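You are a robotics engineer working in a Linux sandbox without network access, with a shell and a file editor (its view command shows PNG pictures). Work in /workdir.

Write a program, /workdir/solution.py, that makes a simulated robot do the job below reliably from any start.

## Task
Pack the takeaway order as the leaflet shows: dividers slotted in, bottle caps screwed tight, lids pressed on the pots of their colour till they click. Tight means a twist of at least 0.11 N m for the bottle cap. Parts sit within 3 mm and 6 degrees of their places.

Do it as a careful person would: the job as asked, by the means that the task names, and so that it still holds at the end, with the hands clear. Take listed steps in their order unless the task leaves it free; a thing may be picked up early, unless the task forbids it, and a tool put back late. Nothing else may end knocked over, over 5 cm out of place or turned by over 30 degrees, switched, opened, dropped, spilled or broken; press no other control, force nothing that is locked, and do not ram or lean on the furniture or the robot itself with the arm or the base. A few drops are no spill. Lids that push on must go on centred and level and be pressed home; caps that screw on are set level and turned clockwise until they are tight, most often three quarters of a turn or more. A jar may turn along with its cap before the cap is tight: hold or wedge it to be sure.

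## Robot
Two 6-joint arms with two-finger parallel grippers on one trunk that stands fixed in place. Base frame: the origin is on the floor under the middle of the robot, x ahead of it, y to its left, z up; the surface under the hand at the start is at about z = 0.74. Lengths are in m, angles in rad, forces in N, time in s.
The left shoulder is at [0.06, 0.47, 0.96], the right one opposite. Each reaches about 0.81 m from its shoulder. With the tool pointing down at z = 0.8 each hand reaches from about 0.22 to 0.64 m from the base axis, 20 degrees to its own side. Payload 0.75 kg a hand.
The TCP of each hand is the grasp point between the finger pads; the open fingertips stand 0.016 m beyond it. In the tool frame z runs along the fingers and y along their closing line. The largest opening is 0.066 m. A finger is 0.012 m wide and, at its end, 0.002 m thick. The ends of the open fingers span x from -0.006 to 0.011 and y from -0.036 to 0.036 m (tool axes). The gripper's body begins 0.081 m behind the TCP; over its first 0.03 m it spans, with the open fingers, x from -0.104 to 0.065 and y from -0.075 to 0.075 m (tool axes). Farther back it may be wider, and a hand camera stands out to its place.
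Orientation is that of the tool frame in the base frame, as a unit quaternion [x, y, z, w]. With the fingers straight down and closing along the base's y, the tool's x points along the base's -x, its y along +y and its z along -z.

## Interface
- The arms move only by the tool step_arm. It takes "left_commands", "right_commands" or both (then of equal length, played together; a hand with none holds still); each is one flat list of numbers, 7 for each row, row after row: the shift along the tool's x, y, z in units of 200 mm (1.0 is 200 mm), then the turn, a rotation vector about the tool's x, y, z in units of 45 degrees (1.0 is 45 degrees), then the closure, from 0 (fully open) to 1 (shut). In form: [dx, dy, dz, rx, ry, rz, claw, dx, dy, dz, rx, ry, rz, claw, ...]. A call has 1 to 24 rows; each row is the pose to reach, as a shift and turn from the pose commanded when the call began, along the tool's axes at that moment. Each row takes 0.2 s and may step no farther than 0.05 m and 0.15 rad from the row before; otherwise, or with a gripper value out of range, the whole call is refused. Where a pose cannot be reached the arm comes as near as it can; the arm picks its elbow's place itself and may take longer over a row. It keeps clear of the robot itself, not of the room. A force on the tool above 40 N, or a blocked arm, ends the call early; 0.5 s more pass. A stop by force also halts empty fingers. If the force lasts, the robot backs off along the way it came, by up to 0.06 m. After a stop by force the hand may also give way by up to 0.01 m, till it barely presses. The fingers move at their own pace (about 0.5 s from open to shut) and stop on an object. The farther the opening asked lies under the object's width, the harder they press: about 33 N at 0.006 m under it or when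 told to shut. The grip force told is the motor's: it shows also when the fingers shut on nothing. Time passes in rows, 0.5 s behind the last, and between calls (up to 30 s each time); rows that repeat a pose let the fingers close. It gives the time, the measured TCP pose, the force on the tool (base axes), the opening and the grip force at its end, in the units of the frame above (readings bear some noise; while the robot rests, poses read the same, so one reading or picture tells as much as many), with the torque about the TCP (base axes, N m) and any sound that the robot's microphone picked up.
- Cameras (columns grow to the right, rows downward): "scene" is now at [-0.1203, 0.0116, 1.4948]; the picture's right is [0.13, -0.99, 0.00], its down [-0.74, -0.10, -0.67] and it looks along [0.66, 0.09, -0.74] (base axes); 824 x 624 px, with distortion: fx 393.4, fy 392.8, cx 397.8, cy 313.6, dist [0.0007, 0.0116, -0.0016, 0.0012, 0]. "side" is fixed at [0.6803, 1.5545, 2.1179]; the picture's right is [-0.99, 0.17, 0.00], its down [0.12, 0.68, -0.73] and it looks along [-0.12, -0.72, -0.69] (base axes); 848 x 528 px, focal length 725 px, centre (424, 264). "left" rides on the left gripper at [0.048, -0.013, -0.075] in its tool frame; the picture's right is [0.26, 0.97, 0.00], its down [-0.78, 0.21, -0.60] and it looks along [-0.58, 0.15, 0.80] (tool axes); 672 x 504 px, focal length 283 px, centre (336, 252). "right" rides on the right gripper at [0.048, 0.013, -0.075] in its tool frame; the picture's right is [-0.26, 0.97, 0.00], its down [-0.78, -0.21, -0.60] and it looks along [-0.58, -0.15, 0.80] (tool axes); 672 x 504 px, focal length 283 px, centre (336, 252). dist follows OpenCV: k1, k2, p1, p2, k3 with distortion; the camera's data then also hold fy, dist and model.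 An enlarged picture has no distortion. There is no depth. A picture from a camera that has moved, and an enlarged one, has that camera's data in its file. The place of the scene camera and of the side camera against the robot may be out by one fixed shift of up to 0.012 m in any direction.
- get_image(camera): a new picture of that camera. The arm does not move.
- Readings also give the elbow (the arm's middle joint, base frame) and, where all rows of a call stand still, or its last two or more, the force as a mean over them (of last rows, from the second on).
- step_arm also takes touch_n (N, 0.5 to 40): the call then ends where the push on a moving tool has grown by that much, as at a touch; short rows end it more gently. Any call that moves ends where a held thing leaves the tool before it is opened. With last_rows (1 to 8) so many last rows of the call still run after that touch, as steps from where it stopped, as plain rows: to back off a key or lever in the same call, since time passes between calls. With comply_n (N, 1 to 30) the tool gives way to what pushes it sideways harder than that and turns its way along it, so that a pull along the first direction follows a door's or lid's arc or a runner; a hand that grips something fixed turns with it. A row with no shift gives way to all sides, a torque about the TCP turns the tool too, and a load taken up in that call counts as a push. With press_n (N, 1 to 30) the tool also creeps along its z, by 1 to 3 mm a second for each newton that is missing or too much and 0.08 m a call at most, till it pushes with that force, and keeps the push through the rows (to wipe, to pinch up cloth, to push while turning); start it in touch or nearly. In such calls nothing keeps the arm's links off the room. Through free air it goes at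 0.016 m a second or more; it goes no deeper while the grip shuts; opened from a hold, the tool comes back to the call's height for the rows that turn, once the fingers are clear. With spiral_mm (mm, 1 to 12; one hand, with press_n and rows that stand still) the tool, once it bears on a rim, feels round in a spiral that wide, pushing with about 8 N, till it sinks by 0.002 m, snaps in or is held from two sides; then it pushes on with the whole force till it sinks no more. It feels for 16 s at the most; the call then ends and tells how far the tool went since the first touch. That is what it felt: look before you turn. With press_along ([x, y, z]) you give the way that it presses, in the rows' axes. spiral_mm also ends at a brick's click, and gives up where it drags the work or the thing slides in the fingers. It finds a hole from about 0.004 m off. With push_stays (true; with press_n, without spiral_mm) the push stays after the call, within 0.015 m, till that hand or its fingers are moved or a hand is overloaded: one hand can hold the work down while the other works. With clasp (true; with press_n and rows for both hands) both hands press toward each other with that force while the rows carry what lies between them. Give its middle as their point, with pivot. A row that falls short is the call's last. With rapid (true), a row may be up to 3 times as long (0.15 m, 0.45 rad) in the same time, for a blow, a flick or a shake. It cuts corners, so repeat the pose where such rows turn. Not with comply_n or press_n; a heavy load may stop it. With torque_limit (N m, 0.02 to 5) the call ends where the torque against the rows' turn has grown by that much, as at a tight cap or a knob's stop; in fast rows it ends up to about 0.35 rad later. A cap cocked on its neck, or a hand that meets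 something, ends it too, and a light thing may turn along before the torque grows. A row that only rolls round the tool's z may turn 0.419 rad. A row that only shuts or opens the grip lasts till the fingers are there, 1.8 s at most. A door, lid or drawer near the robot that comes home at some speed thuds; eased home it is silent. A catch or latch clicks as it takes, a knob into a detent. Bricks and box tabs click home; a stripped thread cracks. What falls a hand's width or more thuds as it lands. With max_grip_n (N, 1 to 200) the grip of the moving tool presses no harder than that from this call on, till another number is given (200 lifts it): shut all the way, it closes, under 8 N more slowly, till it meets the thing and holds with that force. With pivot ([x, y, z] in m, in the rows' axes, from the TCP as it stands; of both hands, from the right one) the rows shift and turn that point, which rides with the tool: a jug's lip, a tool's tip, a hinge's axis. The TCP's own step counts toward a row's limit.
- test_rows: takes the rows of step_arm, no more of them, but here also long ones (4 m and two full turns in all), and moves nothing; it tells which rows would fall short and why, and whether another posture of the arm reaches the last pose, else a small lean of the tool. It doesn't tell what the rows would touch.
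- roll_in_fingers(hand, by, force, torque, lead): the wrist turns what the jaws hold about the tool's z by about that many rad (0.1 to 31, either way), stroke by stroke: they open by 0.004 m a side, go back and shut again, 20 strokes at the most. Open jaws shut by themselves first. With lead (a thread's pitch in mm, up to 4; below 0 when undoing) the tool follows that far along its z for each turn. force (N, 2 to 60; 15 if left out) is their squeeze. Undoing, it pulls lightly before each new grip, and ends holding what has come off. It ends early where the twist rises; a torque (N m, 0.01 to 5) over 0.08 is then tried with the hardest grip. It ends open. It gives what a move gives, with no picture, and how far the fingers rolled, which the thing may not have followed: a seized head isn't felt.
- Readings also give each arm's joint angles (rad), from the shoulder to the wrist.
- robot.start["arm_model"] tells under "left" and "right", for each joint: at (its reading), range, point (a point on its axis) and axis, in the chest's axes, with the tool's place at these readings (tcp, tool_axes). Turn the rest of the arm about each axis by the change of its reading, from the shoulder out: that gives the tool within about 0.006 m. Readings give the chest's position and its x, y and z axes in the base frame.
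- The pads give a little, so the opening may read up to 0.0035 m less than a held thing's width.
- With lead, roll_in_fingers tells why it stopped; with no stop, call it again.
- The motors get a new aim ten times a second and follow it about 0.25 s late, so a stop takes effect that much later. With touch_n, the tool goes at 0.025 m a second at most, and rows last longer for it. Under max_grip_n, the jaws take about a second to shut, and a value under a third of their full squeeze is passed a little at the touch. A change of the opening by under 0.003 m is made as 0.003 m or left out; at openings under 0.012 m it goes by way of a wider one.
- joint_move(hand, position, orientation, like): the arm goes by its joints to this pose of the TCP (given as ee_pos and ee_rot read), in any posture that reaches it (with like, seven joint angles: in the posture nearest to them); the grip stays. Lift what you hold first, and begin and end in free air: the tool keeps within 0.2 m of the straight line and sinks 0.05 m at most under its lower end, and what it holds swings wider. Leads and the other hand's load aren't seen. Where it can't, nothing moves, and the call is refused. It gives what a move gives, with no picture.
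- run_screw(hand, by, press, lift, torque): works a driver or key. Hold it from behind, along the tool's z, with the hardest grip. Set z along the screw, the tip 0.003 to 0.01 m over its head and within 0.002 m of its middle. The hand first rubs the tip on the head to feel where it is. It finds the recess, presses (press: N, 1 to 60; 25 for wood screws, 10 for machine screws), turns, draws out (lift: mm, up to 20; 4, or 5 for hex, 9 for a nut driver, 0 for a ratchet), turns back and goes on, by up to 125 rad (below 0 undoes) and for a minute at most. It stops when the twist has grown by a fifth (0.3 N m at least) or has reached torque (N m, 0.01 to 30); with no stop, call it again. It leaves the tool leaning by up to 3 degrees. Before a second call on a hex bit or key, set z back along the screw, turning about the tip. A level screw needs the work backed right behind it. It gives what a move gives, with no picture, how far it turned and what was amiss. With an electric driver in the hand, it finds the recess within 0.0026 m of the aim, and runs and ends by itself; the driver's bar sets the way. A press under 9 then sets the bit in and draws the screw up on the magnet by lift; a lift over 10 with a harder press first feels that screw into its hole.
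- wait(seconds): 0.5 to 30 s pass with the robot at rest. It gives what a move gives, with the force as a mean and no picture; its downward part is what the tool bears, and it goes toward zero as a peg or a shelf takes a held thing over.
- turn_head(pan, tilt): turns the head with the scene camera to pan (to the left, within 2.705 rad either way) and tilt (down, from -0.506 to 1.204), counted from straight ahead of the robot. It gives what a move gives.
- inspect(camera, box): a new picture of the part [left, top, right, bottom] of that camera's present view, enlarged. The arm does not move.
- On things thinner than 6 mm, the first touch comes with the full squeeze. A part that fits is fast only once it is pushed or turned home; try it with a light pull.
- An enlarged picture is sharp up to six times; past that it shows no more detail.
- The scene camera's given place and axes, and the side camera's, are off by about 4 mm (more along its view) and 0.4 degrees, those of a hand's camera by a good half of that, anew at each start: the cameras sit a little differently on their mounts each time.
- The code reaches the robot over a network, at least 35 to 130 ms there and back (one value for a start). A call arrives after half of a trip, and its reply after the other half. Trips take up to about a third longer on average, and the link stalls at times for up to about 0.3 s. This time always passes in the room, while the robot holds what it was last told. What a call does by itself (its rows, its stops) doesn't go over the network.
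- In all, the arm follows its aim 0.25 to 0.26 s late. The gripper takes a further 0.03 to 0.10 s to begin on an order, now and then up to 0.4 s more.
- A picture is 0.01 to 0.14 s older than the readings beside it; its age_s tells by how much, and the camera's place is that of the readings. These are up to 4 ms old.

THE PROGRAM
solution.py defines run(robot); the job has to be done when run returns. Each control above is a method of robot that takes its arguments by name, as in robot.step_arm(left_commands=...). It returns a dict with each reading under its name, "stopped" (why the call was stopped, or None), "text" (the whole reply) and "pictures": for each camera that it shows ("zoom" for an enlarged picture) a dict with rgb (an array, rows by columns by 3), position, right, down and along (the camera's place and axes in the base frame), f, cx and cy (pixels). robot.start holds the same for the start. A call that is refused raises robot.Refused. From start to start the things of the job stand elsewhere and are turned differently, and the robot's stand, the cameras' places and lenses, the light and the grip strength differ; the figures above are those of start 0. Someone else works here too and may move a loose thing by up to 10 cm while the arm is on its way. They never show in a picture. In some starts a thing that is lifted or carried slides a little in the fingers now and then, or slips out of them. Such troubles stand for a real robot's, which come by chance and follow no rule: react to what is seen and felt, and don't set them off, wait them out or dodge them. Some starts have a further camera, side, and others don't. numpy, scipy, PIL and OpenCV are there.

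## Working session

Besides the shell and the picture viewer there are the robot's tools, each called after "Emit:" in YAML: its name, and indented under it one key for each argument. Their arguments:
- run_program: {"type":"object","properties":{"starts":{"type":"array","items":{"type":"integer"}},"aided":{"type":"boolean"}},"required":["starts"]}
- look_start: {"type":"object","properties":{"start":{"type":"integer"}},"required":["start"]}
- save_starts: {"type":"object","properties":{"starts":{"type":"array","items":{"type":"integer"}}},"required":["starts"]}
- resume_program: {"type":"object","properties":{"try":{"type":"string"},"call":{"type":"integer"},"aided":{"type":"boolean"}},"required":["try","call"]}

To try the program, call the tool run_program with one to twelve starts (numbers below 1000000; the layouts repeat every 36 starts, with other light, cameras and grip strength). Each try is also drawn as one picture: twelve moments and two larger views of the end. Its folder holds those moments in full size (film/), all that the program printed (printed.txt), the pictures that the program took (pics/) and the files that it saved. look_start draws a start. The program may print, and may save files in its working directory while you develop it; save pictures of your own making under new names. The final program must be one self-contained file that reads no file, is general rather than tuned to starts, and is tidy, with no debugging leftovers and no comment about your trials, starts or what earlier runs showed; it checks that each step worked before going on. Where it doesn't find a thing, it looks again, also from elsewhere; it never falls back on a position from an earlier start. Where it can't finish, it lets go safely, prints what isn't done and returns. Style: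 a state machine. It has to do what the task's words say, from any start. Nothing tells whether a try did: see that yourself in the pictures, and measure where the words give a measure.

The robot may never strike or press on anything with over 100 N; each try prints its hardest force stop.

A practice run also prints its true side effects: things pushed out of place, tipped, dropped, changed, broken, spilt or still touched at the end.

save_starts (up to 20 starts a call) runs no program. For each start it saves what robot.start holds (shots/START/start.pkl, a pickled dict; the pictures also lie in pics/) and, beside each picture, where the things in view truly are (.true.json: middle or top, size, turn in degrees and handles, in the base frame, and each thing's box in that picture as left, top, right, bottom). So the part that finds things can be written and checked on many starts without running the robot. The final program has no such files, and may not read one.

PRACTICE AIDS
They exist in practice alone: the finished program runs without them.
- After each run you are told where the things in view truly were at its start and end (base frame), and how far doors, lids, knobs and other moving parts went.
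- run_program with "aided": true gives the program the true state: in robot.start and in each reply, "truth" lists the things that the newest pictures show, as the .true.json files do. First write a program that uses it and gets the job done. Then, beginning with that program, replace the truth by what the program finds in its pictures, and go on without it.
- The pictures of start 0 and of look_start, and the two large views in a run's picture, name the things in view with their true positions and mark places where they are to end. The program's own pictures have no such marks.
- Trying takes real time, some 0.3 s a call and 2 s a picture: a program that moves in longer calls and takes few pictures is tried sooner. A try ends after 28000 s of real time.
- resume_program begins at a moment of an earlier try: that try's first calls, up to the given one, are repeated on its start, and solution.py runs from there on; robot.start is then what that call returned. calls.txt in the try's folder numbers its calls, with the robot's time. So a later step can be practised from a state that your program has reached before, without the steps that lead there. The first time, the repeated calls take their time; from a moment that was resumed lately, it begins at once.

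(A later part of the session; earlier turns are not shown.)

```bash
cd /workdir; ls; wc -l src/*.py dev/*.py; cut -c1-200 runs/019_start9/notes.txt | awk '$1>812' | head -120
```

```text
__pycache__
dev
pics
runs
shots
solution.py
src
start0
   149 src/10_geometry.py
   148 src/20_shapes.py
   285 src/30_vision.py
    74 src/40_kinematics.py
   121 src/50_belief.py
   191 src/55_arm.py
   225 src/60_world.py
   153 src/70_planning.py
   192 src/75_order.py
   363 src/80_job.py
    48 dev/base.py
    10 dev/calls.py
    79 dev/harness.py
    10 dev/joints.py
    26 dev/kin0.py
    87 dev/lib.py
    10 dev/mont.py
    21 dev/rec.py
     5 dev/resume.py
     4 dev/show.py
     6 dev/truth.py
    78 dev/vis0.py
    31 dev/x_cal.py
    43 dev/x_cap.py
    19 dev/x_prof.py
     2 dev/x_run.py
    30 dev/x_sink.py
    20 dev/x_step.py
    13 dev/x_survey.py
  2443 total
 814 1067.3     press 8 d [ 0.   0.1 -0.7] F [ 4. -3. 16.] Tz 0.05  b [393 215 769] y64 t0 z794 t0 rel 253
 816 1068.2     press 12 d [ 0.2  0.  -0.7] F [-3.  2. 18.] Tz 0.03  b [393 215 769] y64 t0 z794 t0 rel 253
 818 1069.2     press 16 d [ 0.4 -0.1 -0.5] F [-2.  1. 22.] Tz 0.07  b [393 215 769] y64 t0 z794 t0 rel 253
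 820 1070.2     press 20 d [ 0.4 -0.1 -0.6] F [-7.  3. 24.] Tz -0.05  b [393 215 769] y64 t0 z794 t0 rel 253
 822 1071.1     press 24 d [ 0.6 -0.1 -0.6] F [ 3. -2. 30.] Tz -0.01  b [394 215 769] y64 t0 z794 t0 rel 253
 824 1072.0     press 28 d [ 0.7 -0.1 -0.6] F [-3.  0. 33.] Tz -0.11  b [394 215 768] y64 t0 z794 t0 rel 253
 826 1073.0     press 32 d [ 0.7 -0.  -0.6] F [ 0. -0. 36.] Tz -0.02  b [394 215 768] y64 t0 z794 t0 rel 253
 828 1073.9     press 36 d [ 0.8  0.  -0.7] F [ 2. -1. 40.] Tz 0.03  b [394 215 768] y64 t0 z794 t0 rel 253
 829 1076.3 PRESS red lid err [ 0.2 -0.2  1.2  0.7 -0.7 -7.6] fit 75/101
 831 1078.3 RELEASE red lid  fit 75/101
 832 1078.3 CHECK red lid err [ 0.4 -0.6  1.4  0.5  0.2 -7.6] fit 130/130
 832 1078.3 CHOOSE red lid PRESS left span 0 cost 5.6 lean 8 off 0 
 834 1081.3 APPROACH red lid  fit 92/93
 838 1085.4     press 4 d [ 1.3 -1.5 -1. ] F [ 1. -1.  7.] Tz -0.01  b [393 213 769] y63 t0 z794 t0 rel 253
 840 1086.4     press 8 d [ 1.2 -1.5 -1. ] F [ 2. -1. 13.] Tz 0.03  b [393 213 769] y63 t0 z794 t0 rel 253
 842 1087.3     press 12 d [ 1.  -1.4 -1. ] F [ 2. -3. 16.] Tz -0.06  b [393 213 769] y63 t0 z794 t0 rel 253
 844 1088.2     press 16 d [ 0.9 -1.2 -1.1] F [ 6. -5. 18.] Tz 0.03  b [393 213 769] y63 t0 z794 t0 rel 253
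 846 1089.2     press 20 d [ 0.7 -1.2 -1. ] F [ 6. -4. 22.] Tz -0.01  b [393 213 769] y63 t0 z794 t0 rel 253
 848 1090.1     press 24 d [ 0.6 -1.  -1. ] F [ 4. -3. 26.] Tz 0.03  b [392 213 769] y63 t0 z794 t0 rel 253
 850 1091.0     press 28 d [ 0.4 -0.6 -1. ] F [ 0. -1. 28.] Tz -0.03  b [392 213 769] y63 t0 z794 t0 rel 253
 852 1092.0     press 32 d [ 0.5 -0.3 -1.2] F [ 6. -4. 36.] Tz 0.03  b [392 214 768] y63 t0 z794 t0 rel 253
 854 1092.9     press 36 d [ 0.5 -0.2 -1.2] F [-0.  0. 38.] Tz -0.04  b [392 214 768] y63 t0 z794 t0 rel 253
 855 1094.8 PRESS red lid err [ 0.6 -0.4  1.4  0.3  0.2 15. ] fit 92/93
 857 1096.8 RELEASE red lid  fit 92/93
 858 1096.8 CHECK red lid err [ 0.4 -0.5  1.3  0.2 -0.2 15. ] fit 95/95
 858 1096.8 CHOOSE red lid PRESS left span 0 cost 5.9 lean 0 off 0 
 860 1099.9 APPROACH red lid  fit 87/106
 865 1105.0     press 4 d [ 0.6  0.1 -0.6] F [ 4. -2. 13.] Tz 0.01  b [392 214 769] y63 t0 z794 t0 rel 253
 867 1106.0     press 8 d [ 0.6  0.1 -0.6] F [ 2. -0. 14.] Tz -0.09  b [392 214 769] y63 t0 z794 t0 rel 253
 869 1106.9     press 12 d [ 0.6  0.1 -0.6] F [ 0.  2. 18.] Tz -0.05  b [392 213 769] y63 t0 z794 t0 rel 253
 871 1107.8     press 16 d [ 0.5  0.2 -0.6] F [-1.  1. 22.] Tz -0.01  b [392 213 769] y63 t0 z794 t0 rel 253
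 873 1108.7     press 20 d [ 0.6  0.2 -0.6] F [-6.  6. 25.] Tz 0.01  b [392 213 769] y63 t0 z794 t0 rel 253
 875 1109.7     press 24 d [ 0.5  0.1 -0.6] F [-4.  4. 28.] Tz 0.06  b [392 213 769] y63 t0 z794 t0 rel 253
 877 1110.6     press 28 d [ 0.4  0.1 -0.6] F [-2.  1. 34.] Tz -0.06  b [392 213 769] y63 t0 z794 t0 rel 253
 879 1111.6     press 32 d [ 0.4  0.1 -0.7] F [ 4. -2. 36.] Tz -0.01  b [392 213 768] y63 t0 z794 t0 rel 253
 881 1113.0     press 36 d [ 0.2 -0.6 -0.6] F [-0. -0.  2.] Tz -0.03 stopped in row 1 ( b [392 213 769] y63 t0 z794 t0 rel 253 stops so far: 1, the hardest at 40 N
 882 1113.9 PRESS red lid err [ 0.2 -0.6  1.4  0.3 -0.4 -7.5] fit 87/106
 884 1115.9 RELEASE red lid  fit 87/106
 885 1115.9 CHECK red lid err [ 0.3 -0.6  1.2  0.5 -0.8 -7.5] fit 76/96
 885 1115.9 CHOOSE red lid PRESS left span 0 cost 6.2 lean 0 off 0 
 888 1119.0 APPROACH red lid  fit 79/103
 892 1122.5     press 4 d [ 0.8  0.2 -0.6] F [ 0. -0. 10.] Tz 0.05  b [392 213 769] y63 t0 z794 t0 rel 253 stops so far: 1, the hardest at 40 N
 894 1123.5     press 8 d [ 1.   0.2 -0.7] F [ 3. -1. 14.] Tz -0.08  b [392 213 769] y63 t0 z794 t0 rel 253 stops so far: 1, the hardest at 40 N
 896 1124.4     press 12 d [ 1.   0.2 -0.7] F [ 5. -3. 18.] Tz 0.02  b [392 213 769] y63 t0 z794 t0 rel 253 stops so far: 1, the hardest at 40 N
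 898 1125.3     press 16 d [ 0.8  0.3 -0.6] F [ 0.  0. 19.] Tz -0.02  b [392 213 769] y63 t0 z794 t0 rel 253 stops so far: 1, the hardest at 40 N
 900 1126.2     press 20 d [ 0.7  0.4 -0.6] F [ 4. -1. 22.] Tz -0.01  b [392 213 769] y63 t0 z794 t0 rel 253 stops so far: 1, the hardest at 40 N
 902 1127.2     press 24 d [ 0.2  0.5 -0.6] F [-5.  4. 25.] Tz -0.08  b [391 213 769] y63 t0 z794 t0 rel 253 stops so far: 1, the hardest at 40 N
 904 1128.1     press 28 d [ 0.3  0.4 -0.8] F [ 3. -1. 31.] Tz -0.08  b [391 213 769] y63 t0 z794 t0 rel 253 stops so far: 1, the hardest at 40 N
 906 1129.0     press 32 d [ 0.3  0.4 -0.8] F [ 3. -2. 36.] Tz -0.03  b [391 213 768] y63 t0 z794 t0 rel 253 stops so far: 1, the hardest at 40 N
 908 1130.0     press 36 d [ 0.4  0.4 -0.9] F [ 1. -1. 39.] Tz 0.01  b [391 213 768] y63 t0 z794 t0 rel 253 stops so far: 1, the hardest at 40 N
 909 1131.9 PRESS red lid err [ 0.2 -0.6  1.3  0.5 -0.5 -7.5] fit 79/103
 911 1133.9 RELEASE red lid  fit 79/103
 912 1133.9 CHECK red lid err [ 0.2 -0.7  1.2  0.6 -0.7 -7.6] fit 78/104
 912 1133.9 CHOOSE red lid PRESS left span 0 cost 6.3 lean 0 off 0 
 914 1136.1 APPROACH red lid  fit 82/105
 918 1139.7     press 4 d [ 0.6  0.1 -0.4] F [ 2. -1. 12.] Tz 0.02  b [392 212 769] y63 t0 z794 t0 rel 253 stops so far: 1, the hardest at 40 N
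 920 1140.7     press 8 d [ 0.7  0.1 -0.4] F [ 2. -0. 16.] Tz -0.04  b [392 212 769] y63 t0 z794 t0 rel 253 stops so far: 1, the hardest at 40 N
 922 1141.6     press 12 d [ 0.7  0.1 -0.3] F [ 2. -2. 18.] Tz -0.04  b [392 212 769] y63 t0 z794 t0 rel 253 stops so far: 1, the hardest at 40 N
 924 1142.5     press 16 d [ 0.6  0.2 -0.3] F [ 1. -1. 20.] Tz 0.00  b [392 212 769] y63 t0 z794 t0 rel 253 stops so far: 1, the hardest at 40 N
 926 1143.5     press 20 d [ 0.5  0.4 -0.3] F [ 5. -4. 25.] Tz 0.05  b [392 212 769] y63 t0 z794 t0 rel 253 stops so far: 1, the hardest at 40 N
 928 1144.4     press 24 d [ 0.3  0.6 -0.4] F [-2.  3. 24.] Tz 0.04  b [391 212 769] y63 t0 z794 t0 rel 253 stops so far: 1, the hardest at 40 N
 930 1145.3     press 28 d [ 0.1  0.8 -0.4] F [-4.  3. 30.] Tz -0.06  b [391 212 769] y63 t0 z794 t0 rel 253 stops so far: 1, the hardest at 40 N
 932 1146.2     press 32 d [-0.   0.9 -0.3] F [-2.  3. 32.] Tz 0.08  b [391 213 769] y63 t0 z794 t0 rel 253 stops so far: 1, the hardest at 40 N
 934 1147.2     press 36 d [-0.2  0.9 -0.3] F [-3.  3. 37.] Tz -0.11  b [391 213 768] y63 t0 z794 t0 rel 253 stops so far: 1, the hardest at 40 N
 935 1149.1 PRESS red lid err [ 0.2 -0.7  1.3  0.5 -0.7 -7.5] fit 82/105
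 937 1151.1 RELEASE red lid  fit 82/105
 938 1151.1 CHECK red lid err [ 0.5 -0.5  1.2  0.3 -0.6 -7.6] fit 74/84
 938 1151.1 CHOOSE red lid PRESS left span 0 cost 6.1 lean 0 off 0 
 940 1153.4 APPROACH red lid  fit 77/91
 944 1157.2     press 4 d [ 0.9  0.1 -0.7] F [ 0.  0. 11.] Tz -0.05  b [391 213 769] y63 t0 z794 t0 rel 253 stops so far: 1, the hardest at 40 N
 946 1158.1     press 8 d [ 0.9  0.  -0.8] F [-2.  2. 15.] Tz -0.05  b [391 213 769] y63 t0 z794 t0 rel 253 stops so far: 1, the hardest at 40 N
 948 1159.0     press 12 d [ 0.9 -0.  -0.8] F [-0.  2. 17.] Tz -0.06  b [391 212 769] y63 t0 z794 t0 rel 253 stops so far: 1, the hardest at 40 N
 950 1160.0     press 16 d [ 0.8 -0.  -0.8] F [ 2. -1. 19.] Tz -0.04  b [391 212 769] y63 t0 z794 t0 rel 253 stops so far: 1, the hardest at 40 N
 952 1160.9     press 20 d [ 0.6  0.1 -0.8] F [-4.  4. 24.] Tz -0.08  b [391 212 769] y63 t0 z794 t0 rel 253 stops so far: 1, the hardest at 40 N
 954 1161.8     press 24 d [ 0.5  0.2 -0.8] F [-2.  1. 29.] Tz 0.07  b [390 213 769] y63 t0 z794 t0 rel 253 stops so far: 1, the hardest at 40 N
 956 1162.8     press 28 d [ 0.3  0.3 -0.8] F [-4.  4. 30.] Tz -0.03  b [390 213 769] y63 t0 z794 t0 rel 253 stops so far: 1, the hardest at 40 N
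 958 1163.7     press 32 d [ 0.1  0.6 -0.9] F [-1.  3. 36.] Tz 0.06  b [390 213 768] y63 t0 z794 t0 rel 253 stops so far: 1, the hardest at 40 N
 960 1164.9     press 36 d [ 0.2 -0.5 -0.9] F [-1. -1.  1.] Tz 0.00 stopped in row 1 ( b [390 213 769] y63 t0 z794 t0 rel 253 stops so far: 2, the hardest at 43 N
 961 1165.8 PRESS red lid err [ 0.5 -0.5  1.3  0.4 -0.8 -7.5] fit 77/91
 963 1167.8 RELEASE red lid  fit 77/91
 964 1167.8 CHECK red lid err [ 0.5 -0.5  1.1  0.6 -1.1 -7.6] fit 77/101
 964 1167.8 CHOOSE red lid PRESS left span 0 cost 6.6 lean 0 off 0 
 967 1171.0 APPROACH red lid  fit 76/98
 971 1174.6     press 4 d [ 0.5  0.7 -0.5] F [ 2. -2. 11.] Tz 0.08  b [390 212 769] y63 t0 z794 t0 rel 253 stops so far: 2, the hardest at 43 N
 973 1175.5     press 8 d [ 0.5  0.8 -0.4] F [-5.  4. 12.] Tz -0.06  b [390 212 769] y63 t0 z794 t0 rel 253 stops so far: 2, the hardest at 43 N
 975 1176.5     press 12 d [ 0.6  0.6 -0.7] F [ 1.  1. 20.] Tz -0.07  b [390 212 769] y63 t0 z794 t0 rel 253 stops so far: 2, the hardest at 43 N
 977 1177.4     press 16 d [ 0.6  0.4 -0.7] F [-0.  0. 21.] Tz -0.07  b [390 212 769] y63 t0 z794 t0 rel 253 stops so far: 2, the hardest at 43 N
 979 1178.3     press 20 d [ 0.7  0.4 -0.7] F [-3.  2. 25.] Tz -0.02  b [390 212 769] y63 t0 z794 t0 rel 253 stops so far: 2, the hardest at 43 N
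 981 1179.2     press 24 d [ 0.6  0.3 -0.7] F [-2.  2. 28.] Tz -0.07  b [390 212 769] y63 t0 z794 t0 rel 253 stops so far: 2, the hardest at 43 N
 983 1180.2     press 28 d [ 0.7  0.3 -0.8] F [ 1. -1. 33.] Tz 0.11  b [390 212 769] y63 t0 z794 t0 rel 253 stops so far: 2, the hardest at 43 N
 985 1181.1     press 32 d [ 0.5  0.5 -0.7] F [-5.  5. 33.] Tz 0.00  b [390 212 769] y63 t0 z794 t0 rel 253 stops so far: 2, the hardest at 43 N
 987 1182.0     press 36 d [ 0.6  0.5 -0.7] F [-5.  4. 39.] Tz 0.08  b [390 212 768] y63 t0 z794 t0 rel 253 stops so far: 2, the hardest at 43 N
 988 1184.0 PRESS red lid err [ 0.5 -0.5  1.1  0.6 -1.  -7.5] fit 76/98
 990 1186.0 RELEASE red lid  fit 76/98
 991 1186.0 CHECK red lid err [ 0.7 -0.7  1.1  0.6 -0.9 -7.5] fit 74/84
 991 1186.0 CHOOSE red lid PRESS left span 0 cost 6.4 lean 8 off 0 
 993 1189.3 APPROACH red lid  fit 93/94
 993 1189.3 RECOVER red lid  fit 93/94
```

```bash
cd /workdir; cat src/80_job.py
```

```text
# --------------------------------------------------------------------------------------------------------- job

class Trouble(Exception):
    """A step didn't work out."""


class State(Enum):
    SURVEY = auto()
    ARRANGE = auto()
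    CHOOSE = auto()
    APPROACH = auto()
    GRIP = auto()
    CARRY = auto()
    SET = auto()
    SCREW = auto()
    RELEASE = auto()
    PRESS = auto()
    CHECK = auto()
    REVIEW = auto()
    RECOVER = auto()
    GIVE_UP = auto()
    DONE = auto()


TABLE_VIEWS = [box((200, 800), (-600, 820), (740, 860))] + [box((200, 800), ys, (740, 800))
                                                            for ys in ((-220, 380), (-620, -100), (260, 840))]


IN_HAND = np.array([1, 0.5, 1, 15, 25, 10]) * MM
BLOCKED = 12.0          # N
PITCH = 3 * MM
TIGHT = 0.11            # N m


def watching(target, at):
    """A pose of the tool from which the hand's camera has a target in view, clear of the fingers."""
    d = np.subtract(target, at)
    return pose(pointing(np.arctan2(d[1], d[0]), np.arctan2(np.hypot(*d[:2]), -d[2]) - 22 * DEG), at)


class Job:
    def __init__(self, robot):
        self.world = World(robot)
        self.steps = leaflet_steps()
        self.state = State.SURVEY
        self.move = None
        self.parked = set()

    def run(self):
        while self.state is not State.DONE:
            self.step()

    def step(self):
        try:
            self.state = getattr(self, self.state.name.lower())()
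        except Trouble as trouble:
            print(f'{self.state.name.lower()}: {trouble}')
            self.state = State.RECOVER

    # ---- motion

    def follow(self, arm, joints, **options):
        self.parked.discard(arm)
        reply = arm.follow(joints, **options)
        if reply['stopped']:
            raise Trouble(reply['stopped'])
        return reply

    def go(self, arm, path):
        return self.follow(arm, arm.joints_for(np.array(resample([arm.pose, *path], 0.036, 0.12, ease=True))))

    def travel(self, arm, goal):
        """Takes the tool, over everything, to straight above a goal."""
        load = carry(arm.held.local, arm.held.shape.skin) if arm.held else np.zeros((0, 3))
        path = find_path(arm, goal, load, self.world.obstacles())
        if path is None:
            raise Trouble('there is no free way')
        if path[0, 2, 3] > arm.pose[2, 3] + 8 * MM:
            self.go(arm, path[:1])
        self.go(arm, path[1:])

    def park(self, arm):
        if arm not in self.parked:
            self.travel(arm, watching([0.43, 0.08, 0.76], [0.25, 0.48 * arm.side, 1.1]))
            self.parked.add(arm)

    def other(self, arm):
        return self.world.arms[arm is self.world.arms[0]]

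    def reach(self, arm, frame, goal, speed=0.03):
        """Moves a frame that is fixed in the tool straight to a goal, at so much a row. Returns its miss."""
        rows = resample([arm.pose, goal @ inv(frame)], speed, 0.1, ease=norm((arm.pose @ frame - goal)[:3, 3]) > 2 * speed)
        self.follow(arm, arm.joints_for(np.array(rows)))
        return carry(inv(goal), (arm.pose @ frame)[:3, 3])

    def settle(self, arm, frame, goal, tolerance, tries=6, slack=3 * MM):
        """Brings such a frame to a goal, within a tolerance along the goal's x and y, and a slack in height."""
        for _ in range(tries):
            miss = carry(inv(goal), (arm.pose @ frame)[:3, 3])
            fix = arm.wrist_fix(frame, goal)
            near = abs(miss[2]) < slack and np.abs(fix - arm.reading).max() < 0.03
            if near and np.all(np.abs(miss[:2]) < tolerance) and lean_of(inv(goal) @ arm.pose @ frame) < 1.2 * DEG:
                return True
            if near and lean_of(inv(goal) @ arm.pose_at(fix) @ frame) < 1 * DEG:
                self.follow(arm, [fix])
            else:
                self.reach(arm, frame, goal, 0.012)
        return False

    # ---- handling

    def take(self):
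        """Lowers the open fingers round the thing, with a last look on the way, and closes them."""
        move = self.move
        arm, thing, grip, frame = move.arm, move.thing, move.grip, inv(move.grasp)
        room = np.array([4, np.clip((arm.opening / MM - grip.width) / 2 - 2.5, 1, 3)]) * MM
        above = shift(z=max(self.top(thing) - grip.height * MM, 0) + 7 * MM)
        self.reach(arm, frame, above @ move.source, 0.012)
        self.sight(4 * MM)
        self.settle(arm, frame, above @ move.source, room, slack=4 * MM)
        self.settle(arm, frame, move.source, np.array([2, 1.2]) * MM, slack=2 * MM)
        arm.grip(0, max_grip_n=grip.force)
        if not -5 < arm.opening / MM - grip.width < 3 or arm.opening < 0.5 * MM:
            raise Trouble(f'the fingers have missed the {thing.kind}')

    def top(self, thing):
        return max(carry(inv(thing.pose) @ t.pose, t.shape.body.high)[2] for t in [thing, *self.world.riders(thing)])

    def sight(self, within):
        """Makes sure with the hand's camera that the thing still stands about where it was."""
        thing, planned = self.move.thing, self.move.thing.position
        self.world.look(self.move.arm.camera)
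        if not thing.known or not (thing.fit and thing.fit.good) or norm(thing.position - planned) > within:
            raise Trouble(f'the {thing.kind} is not where it was')

    def gates(self):
        return np.array(self.move.grip.gates if self.move.slot else ()).reshape(-1, 3) * MM

    def watch(self):
        """Looks at the held thing over its place; a divider is edge on to its own hand, so also from elsewhere."""
        move, world = self.move, self.world
        if 'divider' in move.thing.kind:
            for camera in (world.scene, self.other(move.arm).camera):
                world.look(camera, carry(world.carrier.pose, box((-140, 140), (-70, 70), (0, 90))))
        world.look(move.arm.camera)

    def height(self):
        return (self.move.thing.pose - self.move.target)[2, 3]

    def sink(self, to, below):
        """Lowers the held thing towards a height, leaning on it a little if need be. Tells whether it got below another."""
        move = self.move
        for extra in (0, 2 * MM, 4 * MM):
            self.reach(move.arm, move.thing.local, shift(z=to - extra) @ move.target, 0.006)
            note(self, '   sink', round(to / MM), extra / MM, (carry(inv(move.target), move.thing.position) / MM).round(1), move.arm.force)
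            if self.height() < below or move.arm.force[2] > BLOCKED:
                break
        return self.height() < below

    def line_up(self, height, tolerance, slack=3 * MM):
        move = self.move
        n = self.world.robot.n
        ok = self.settle(move.arm, move.thing.local, shift(z=height) @ move.target, tolerance, slack=slack)
        note(self, '   settle', ok, self.world.robot.n - n, (carry(inv(move.target), move.thing.position) / MM).round(1))

    def enter(self, gate, *tolerance):
        """Lines the held thing up just above an opening and lowers it through."""
        self.line_up(gate + 6 * MM, tolerance)
        return self.sink(gate - 6 * MM, gate - 3 * MM)

    def land(self):
        """Stands the held thing on its place; where nothing guides it, it is lined up just above that."""
        move = self.move
        if 'long' in move.thing.kind or move.slot and move.slot.below:
            return self.sink(-1 * MM, 2 * MM)
        tolerance = (1 if move.slot else 4) * MM
        for _ in range(3):
            self.line_up(3.5 * MM, tolerance, 2 * MM)
            if not self.sink(-1 * MM, 1.5 * MM):
                return False
            if norm((move.thing.pose - move.target)[:2, 3]) < 1.5 * tolerance:
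                break
        return True

    # ---- states

    def survey(self):
        world = self.world
        for arm in world.arms:
            self.park(arm)
        for region in TABLE_VIEWS:
            world.look(world.scene, region)
        for arm in world.arms:
            world.look(arm.camera)
        missing = [thing.kind for thing in world.things if not thing.known]
        if missing:
            raise Trouble(f'not found: {missing}')
        return State.CHOOSE if self.move else State.ARRANGE

    def arrange(self):
        """Either long side of the carrier may be its back: takes the one that leaves the hands more room."""
        world, planner = self.world, Planner(self.world)
        costs = []
        for flip in FLIPS:
            obstacles, cost = [(PLATFORM, np.eye(4)), (world.carrier.shape.body, world.carrier.pose)], 0.0
            for slot in itertools.chain(*self.steps):
                M = world.carrier.pose @ spin(flip) @ (slot.below.place if slot.below else np.eye(4)) @ slot.place
                thing = planner.free_things(slot.kind)[0]
                cost += min(100, *[(GRIPS[slot.kind].awkward + planner.setting(arm, thing, M, obstacles).min(1)).min()
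                                   for arm in world.arms]) * (3 if slot.kind == 'cap' else 1)
                obstacles.append((thing.shape.body, M))
            costs.append(cost)
        for slot in itertools.chain(*self.steps):
            if not slot.below:
                slot.place = spin(FLIPS[np.argmin(costs)]) @ slot.place
        return State.CHOOSE

    def choose(self):
        """Of the leaflet's present step, what is begun comes first, and then the slot that is hardest to fill."""
        planner = Planner(self.world)
        unfastened = [slot for slot in itertools.chain(*self.steps) if slot.below and slot.thing]
        for step in [unfastened] + self.steps:
            slots = [slot for slot in step if not slot.done]
            moves = [planner.next_move(slot) for slot in [slot for slot in slots if slot.thing][:1] or slots]
            if moves:
                self.move = max(moves, key=lambda move: move.cost)
                if not np.isfinite(self.move.cost):
                    raise Trouble(f'no hand can get at the {self.move.slot.kind}')
                return State.APPROACH
        return State.REVIEW

    def approach(self):
        move = self.move
        arm, grip = move.arm, move.grip
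        self.park(self.other(arm))
        arm.set_opening((grip.width + (grip.slack if move.purpose is Purpose.NUDGE else grip.spare)) * MM)
        self.travel(arm, shift(z=grip.rise) @ move.source @ move.grasp)
        for _ in range(3):
            self.sight(15 * MM)
            hover = shift(z=grip.rise) @ move.source
            if norm((arm.pose @ inv(move.grasp) - hover)[:3, 3]) < 8 * MM:
                break
            self.reach(arm, inv(move.grasp), hover, 0.015)
        return {Purpose.SCREW: State.SCREW, Purpose.PRESS: State.PRESS}.get(move.purpose, State.GRIP)

    def grip(self):
        move, world = self.move, self.world
        arm, thing = move.arm, move.thing
        self.take()
        off = to_twist(move.grasp @ inv(arm.pose) @ move.source)
        for rider in world.riders(thing):
            rider.local = spin(-move.pick_turn) @ rider.local
        thing.reset(arm, inv(move.grasp) @ from_twist(off * [1, 0, 1, 0, 1, 0]), IN_HAND)
        arm.held = thing
        if move.purpose is Purpose.NUDGE:
            move.slot.nudges += 1
            world.look(arm.camera)
            return State.SET
        self.go(arm, [shift(z=0.03) @ arm.pose])
        world.look(arm.camera)
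        return State.CARRY

    def carry(self):
        move, world = self.move, self.world
        arm, thing = move.arm, move.thing
        hover = shift(z=self.gates()[:, 0].max(initial=0) + 10 * MM)
        self.travel(arm, hover @ move.target @ inv(thing.local))
        world.look(arm.camera)
        for _ in range(3):
            self.reach(arm, thing.local, hover @ move.target, 0.015)
            self.watch()
            if norm((thing.pose - hover @ move.target)[:3, 3]) < 5 * MM:
                break
        return State.SET

    def set(self):
        """Takes the thing down through every opening to its place. Where it catches, it goes back up and looks again."""
        move, world, gates = self.move, self.world, self.gates()
        arm, thing = move.arm, move.thing
        for _ in range(6):
            if all(self.enter(*gate) for gate in gates[gates[:, 0] < self.height()]) and self.land():
                return State.RELEASE
            passed = gates[gates[:, 0] > self.height() - 6 * MM, 0]
            self.reach(arm, thing.local, shift(z=max([self.height(), *passed[-1:]]) + 8 * MM) @ move.target)
            world.carrier.loosen(sigmas(1.5, 0, 0, 0.7))
            thing.loosen(np.array([0.7, 0.2, 1.5, 5, 50, 5]) * MM)
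            self.watch()
        raise Trouble(f'the {thing.kind} does not go in')

    def release(self):
        move, world = self.move, self.world
        arm, thing, grip = move.arm, move.thing, move.grip
        arm.lag = np.clip(arm.lag, -FRICTION, FRICTION)
        arm.grip((grip.width + grip.slack) * MM)
        if arm.held and move.slot:
            thing.reset(move.onto, move.place @ spin(move.set_turn), grip.play)
            move.slot.thing, thing.slot = thing, move.slot
        elif arm.held:
            thing.attach(None)
            thing.loosen(sigmas(1, 1.5, 1.5, 1))
        arm.held = None
        self.go(arm, [shift(z=grip.rise) @ arm.pose])
        return State.CHECK

    def screw(self):
        """One stroke. The hand bears down so that the bottle stays put; a cap that keeps resisting the twist is tight."""
        move = self.move
        arm, slot = move.arm, move.slot
        self.take()
        axis = self.world.carrier.pose @ slot.below.place
        start = upright(axis[:3, 3], yaw_of(move.source))
        push, turned = Push(arm, inv(move.grasp)), 0.0
        while turned < move.span - 20 * DEG and not slot.fast:
            force = np.interp(slot.turned / (2 * np.pi), [0.9, 1.2, 2, 3], [12, 19, 19, 24])
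            push.build(start @ spin(-turned), force)
            angles = np.arange(turned, min(turned + 61 * DEG, move.span + 0.01), 7.5 * DEG)
            reply = push.step(shift(z=-PITCH * angles / (2 * np.pi)) @ start @ spin(-angles), force, torque_limit=TIGHT)
            more = wrap(yaw_of(start) - yaw_of(arm.pose @ push.frame) - turned)
            turned, slot.turned = turned + more, slot.turned + more
            tell(self, 'turned %.0f f%.0f' % (slot.turned / DEG, force), start, push)
            slot.stops = slot.stops + 1 if reply['stopped'] else 0
            slot.fast = slot.stops == 3
            if not reply['stopped']:
                push.slacken(arm.lag * [1, 1, 1, 1, 1, 0])
        push.slacken(np.zeros(6))
        return State.RELEASE

    def press(self):
        """Presses on the lid's middle with the shut fingers, ever harder, till it clicks."""
        move = self.move
        arm, frame, goal = move.arm, inv(move.grasp), move.source
        self.settle(arm, frame, shift(z=5 * MM) @ goal, 1.5 * MM, slack=2 * MM)
        self.reach(arm, frame, shift(z=-1 * MM) @ goal, 0.006)
        push = Push(arm, frame)
        for force in range(4, 37, 4):
            reply = push.step(np.array([goal, goal]), force)
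            tell(self, 'press %d' % force, goal, push)
            move.slot.fast = 'click' in reply['text']
            if move.slot.fast or reply['stopped']:
                break
        push.slacken(np.zeros(6))
        return State.RELEASE

    def check(self):
        """Looks at what the hand has left, and at what it may have disturbed."""
        move, world = self.move, self.world
        if move.slot:
            world.carrier.loosen(sigmas(2, 0, 0, 1))
            for thing in world.riders(world.carrier):
                near = thing is move.thing or move.thing.rides_on(thing)
                thing.loosen(GRIPS[thing.kind].play * (0.6 if near else 0.15))
        world.look(move.arm.camera)
        return State.CHOOSE

    def review(self):
        for arm in self.world.arms:
            self.park(arm)
        return State.DONE

    def recover(self):
        return State.DONE
```

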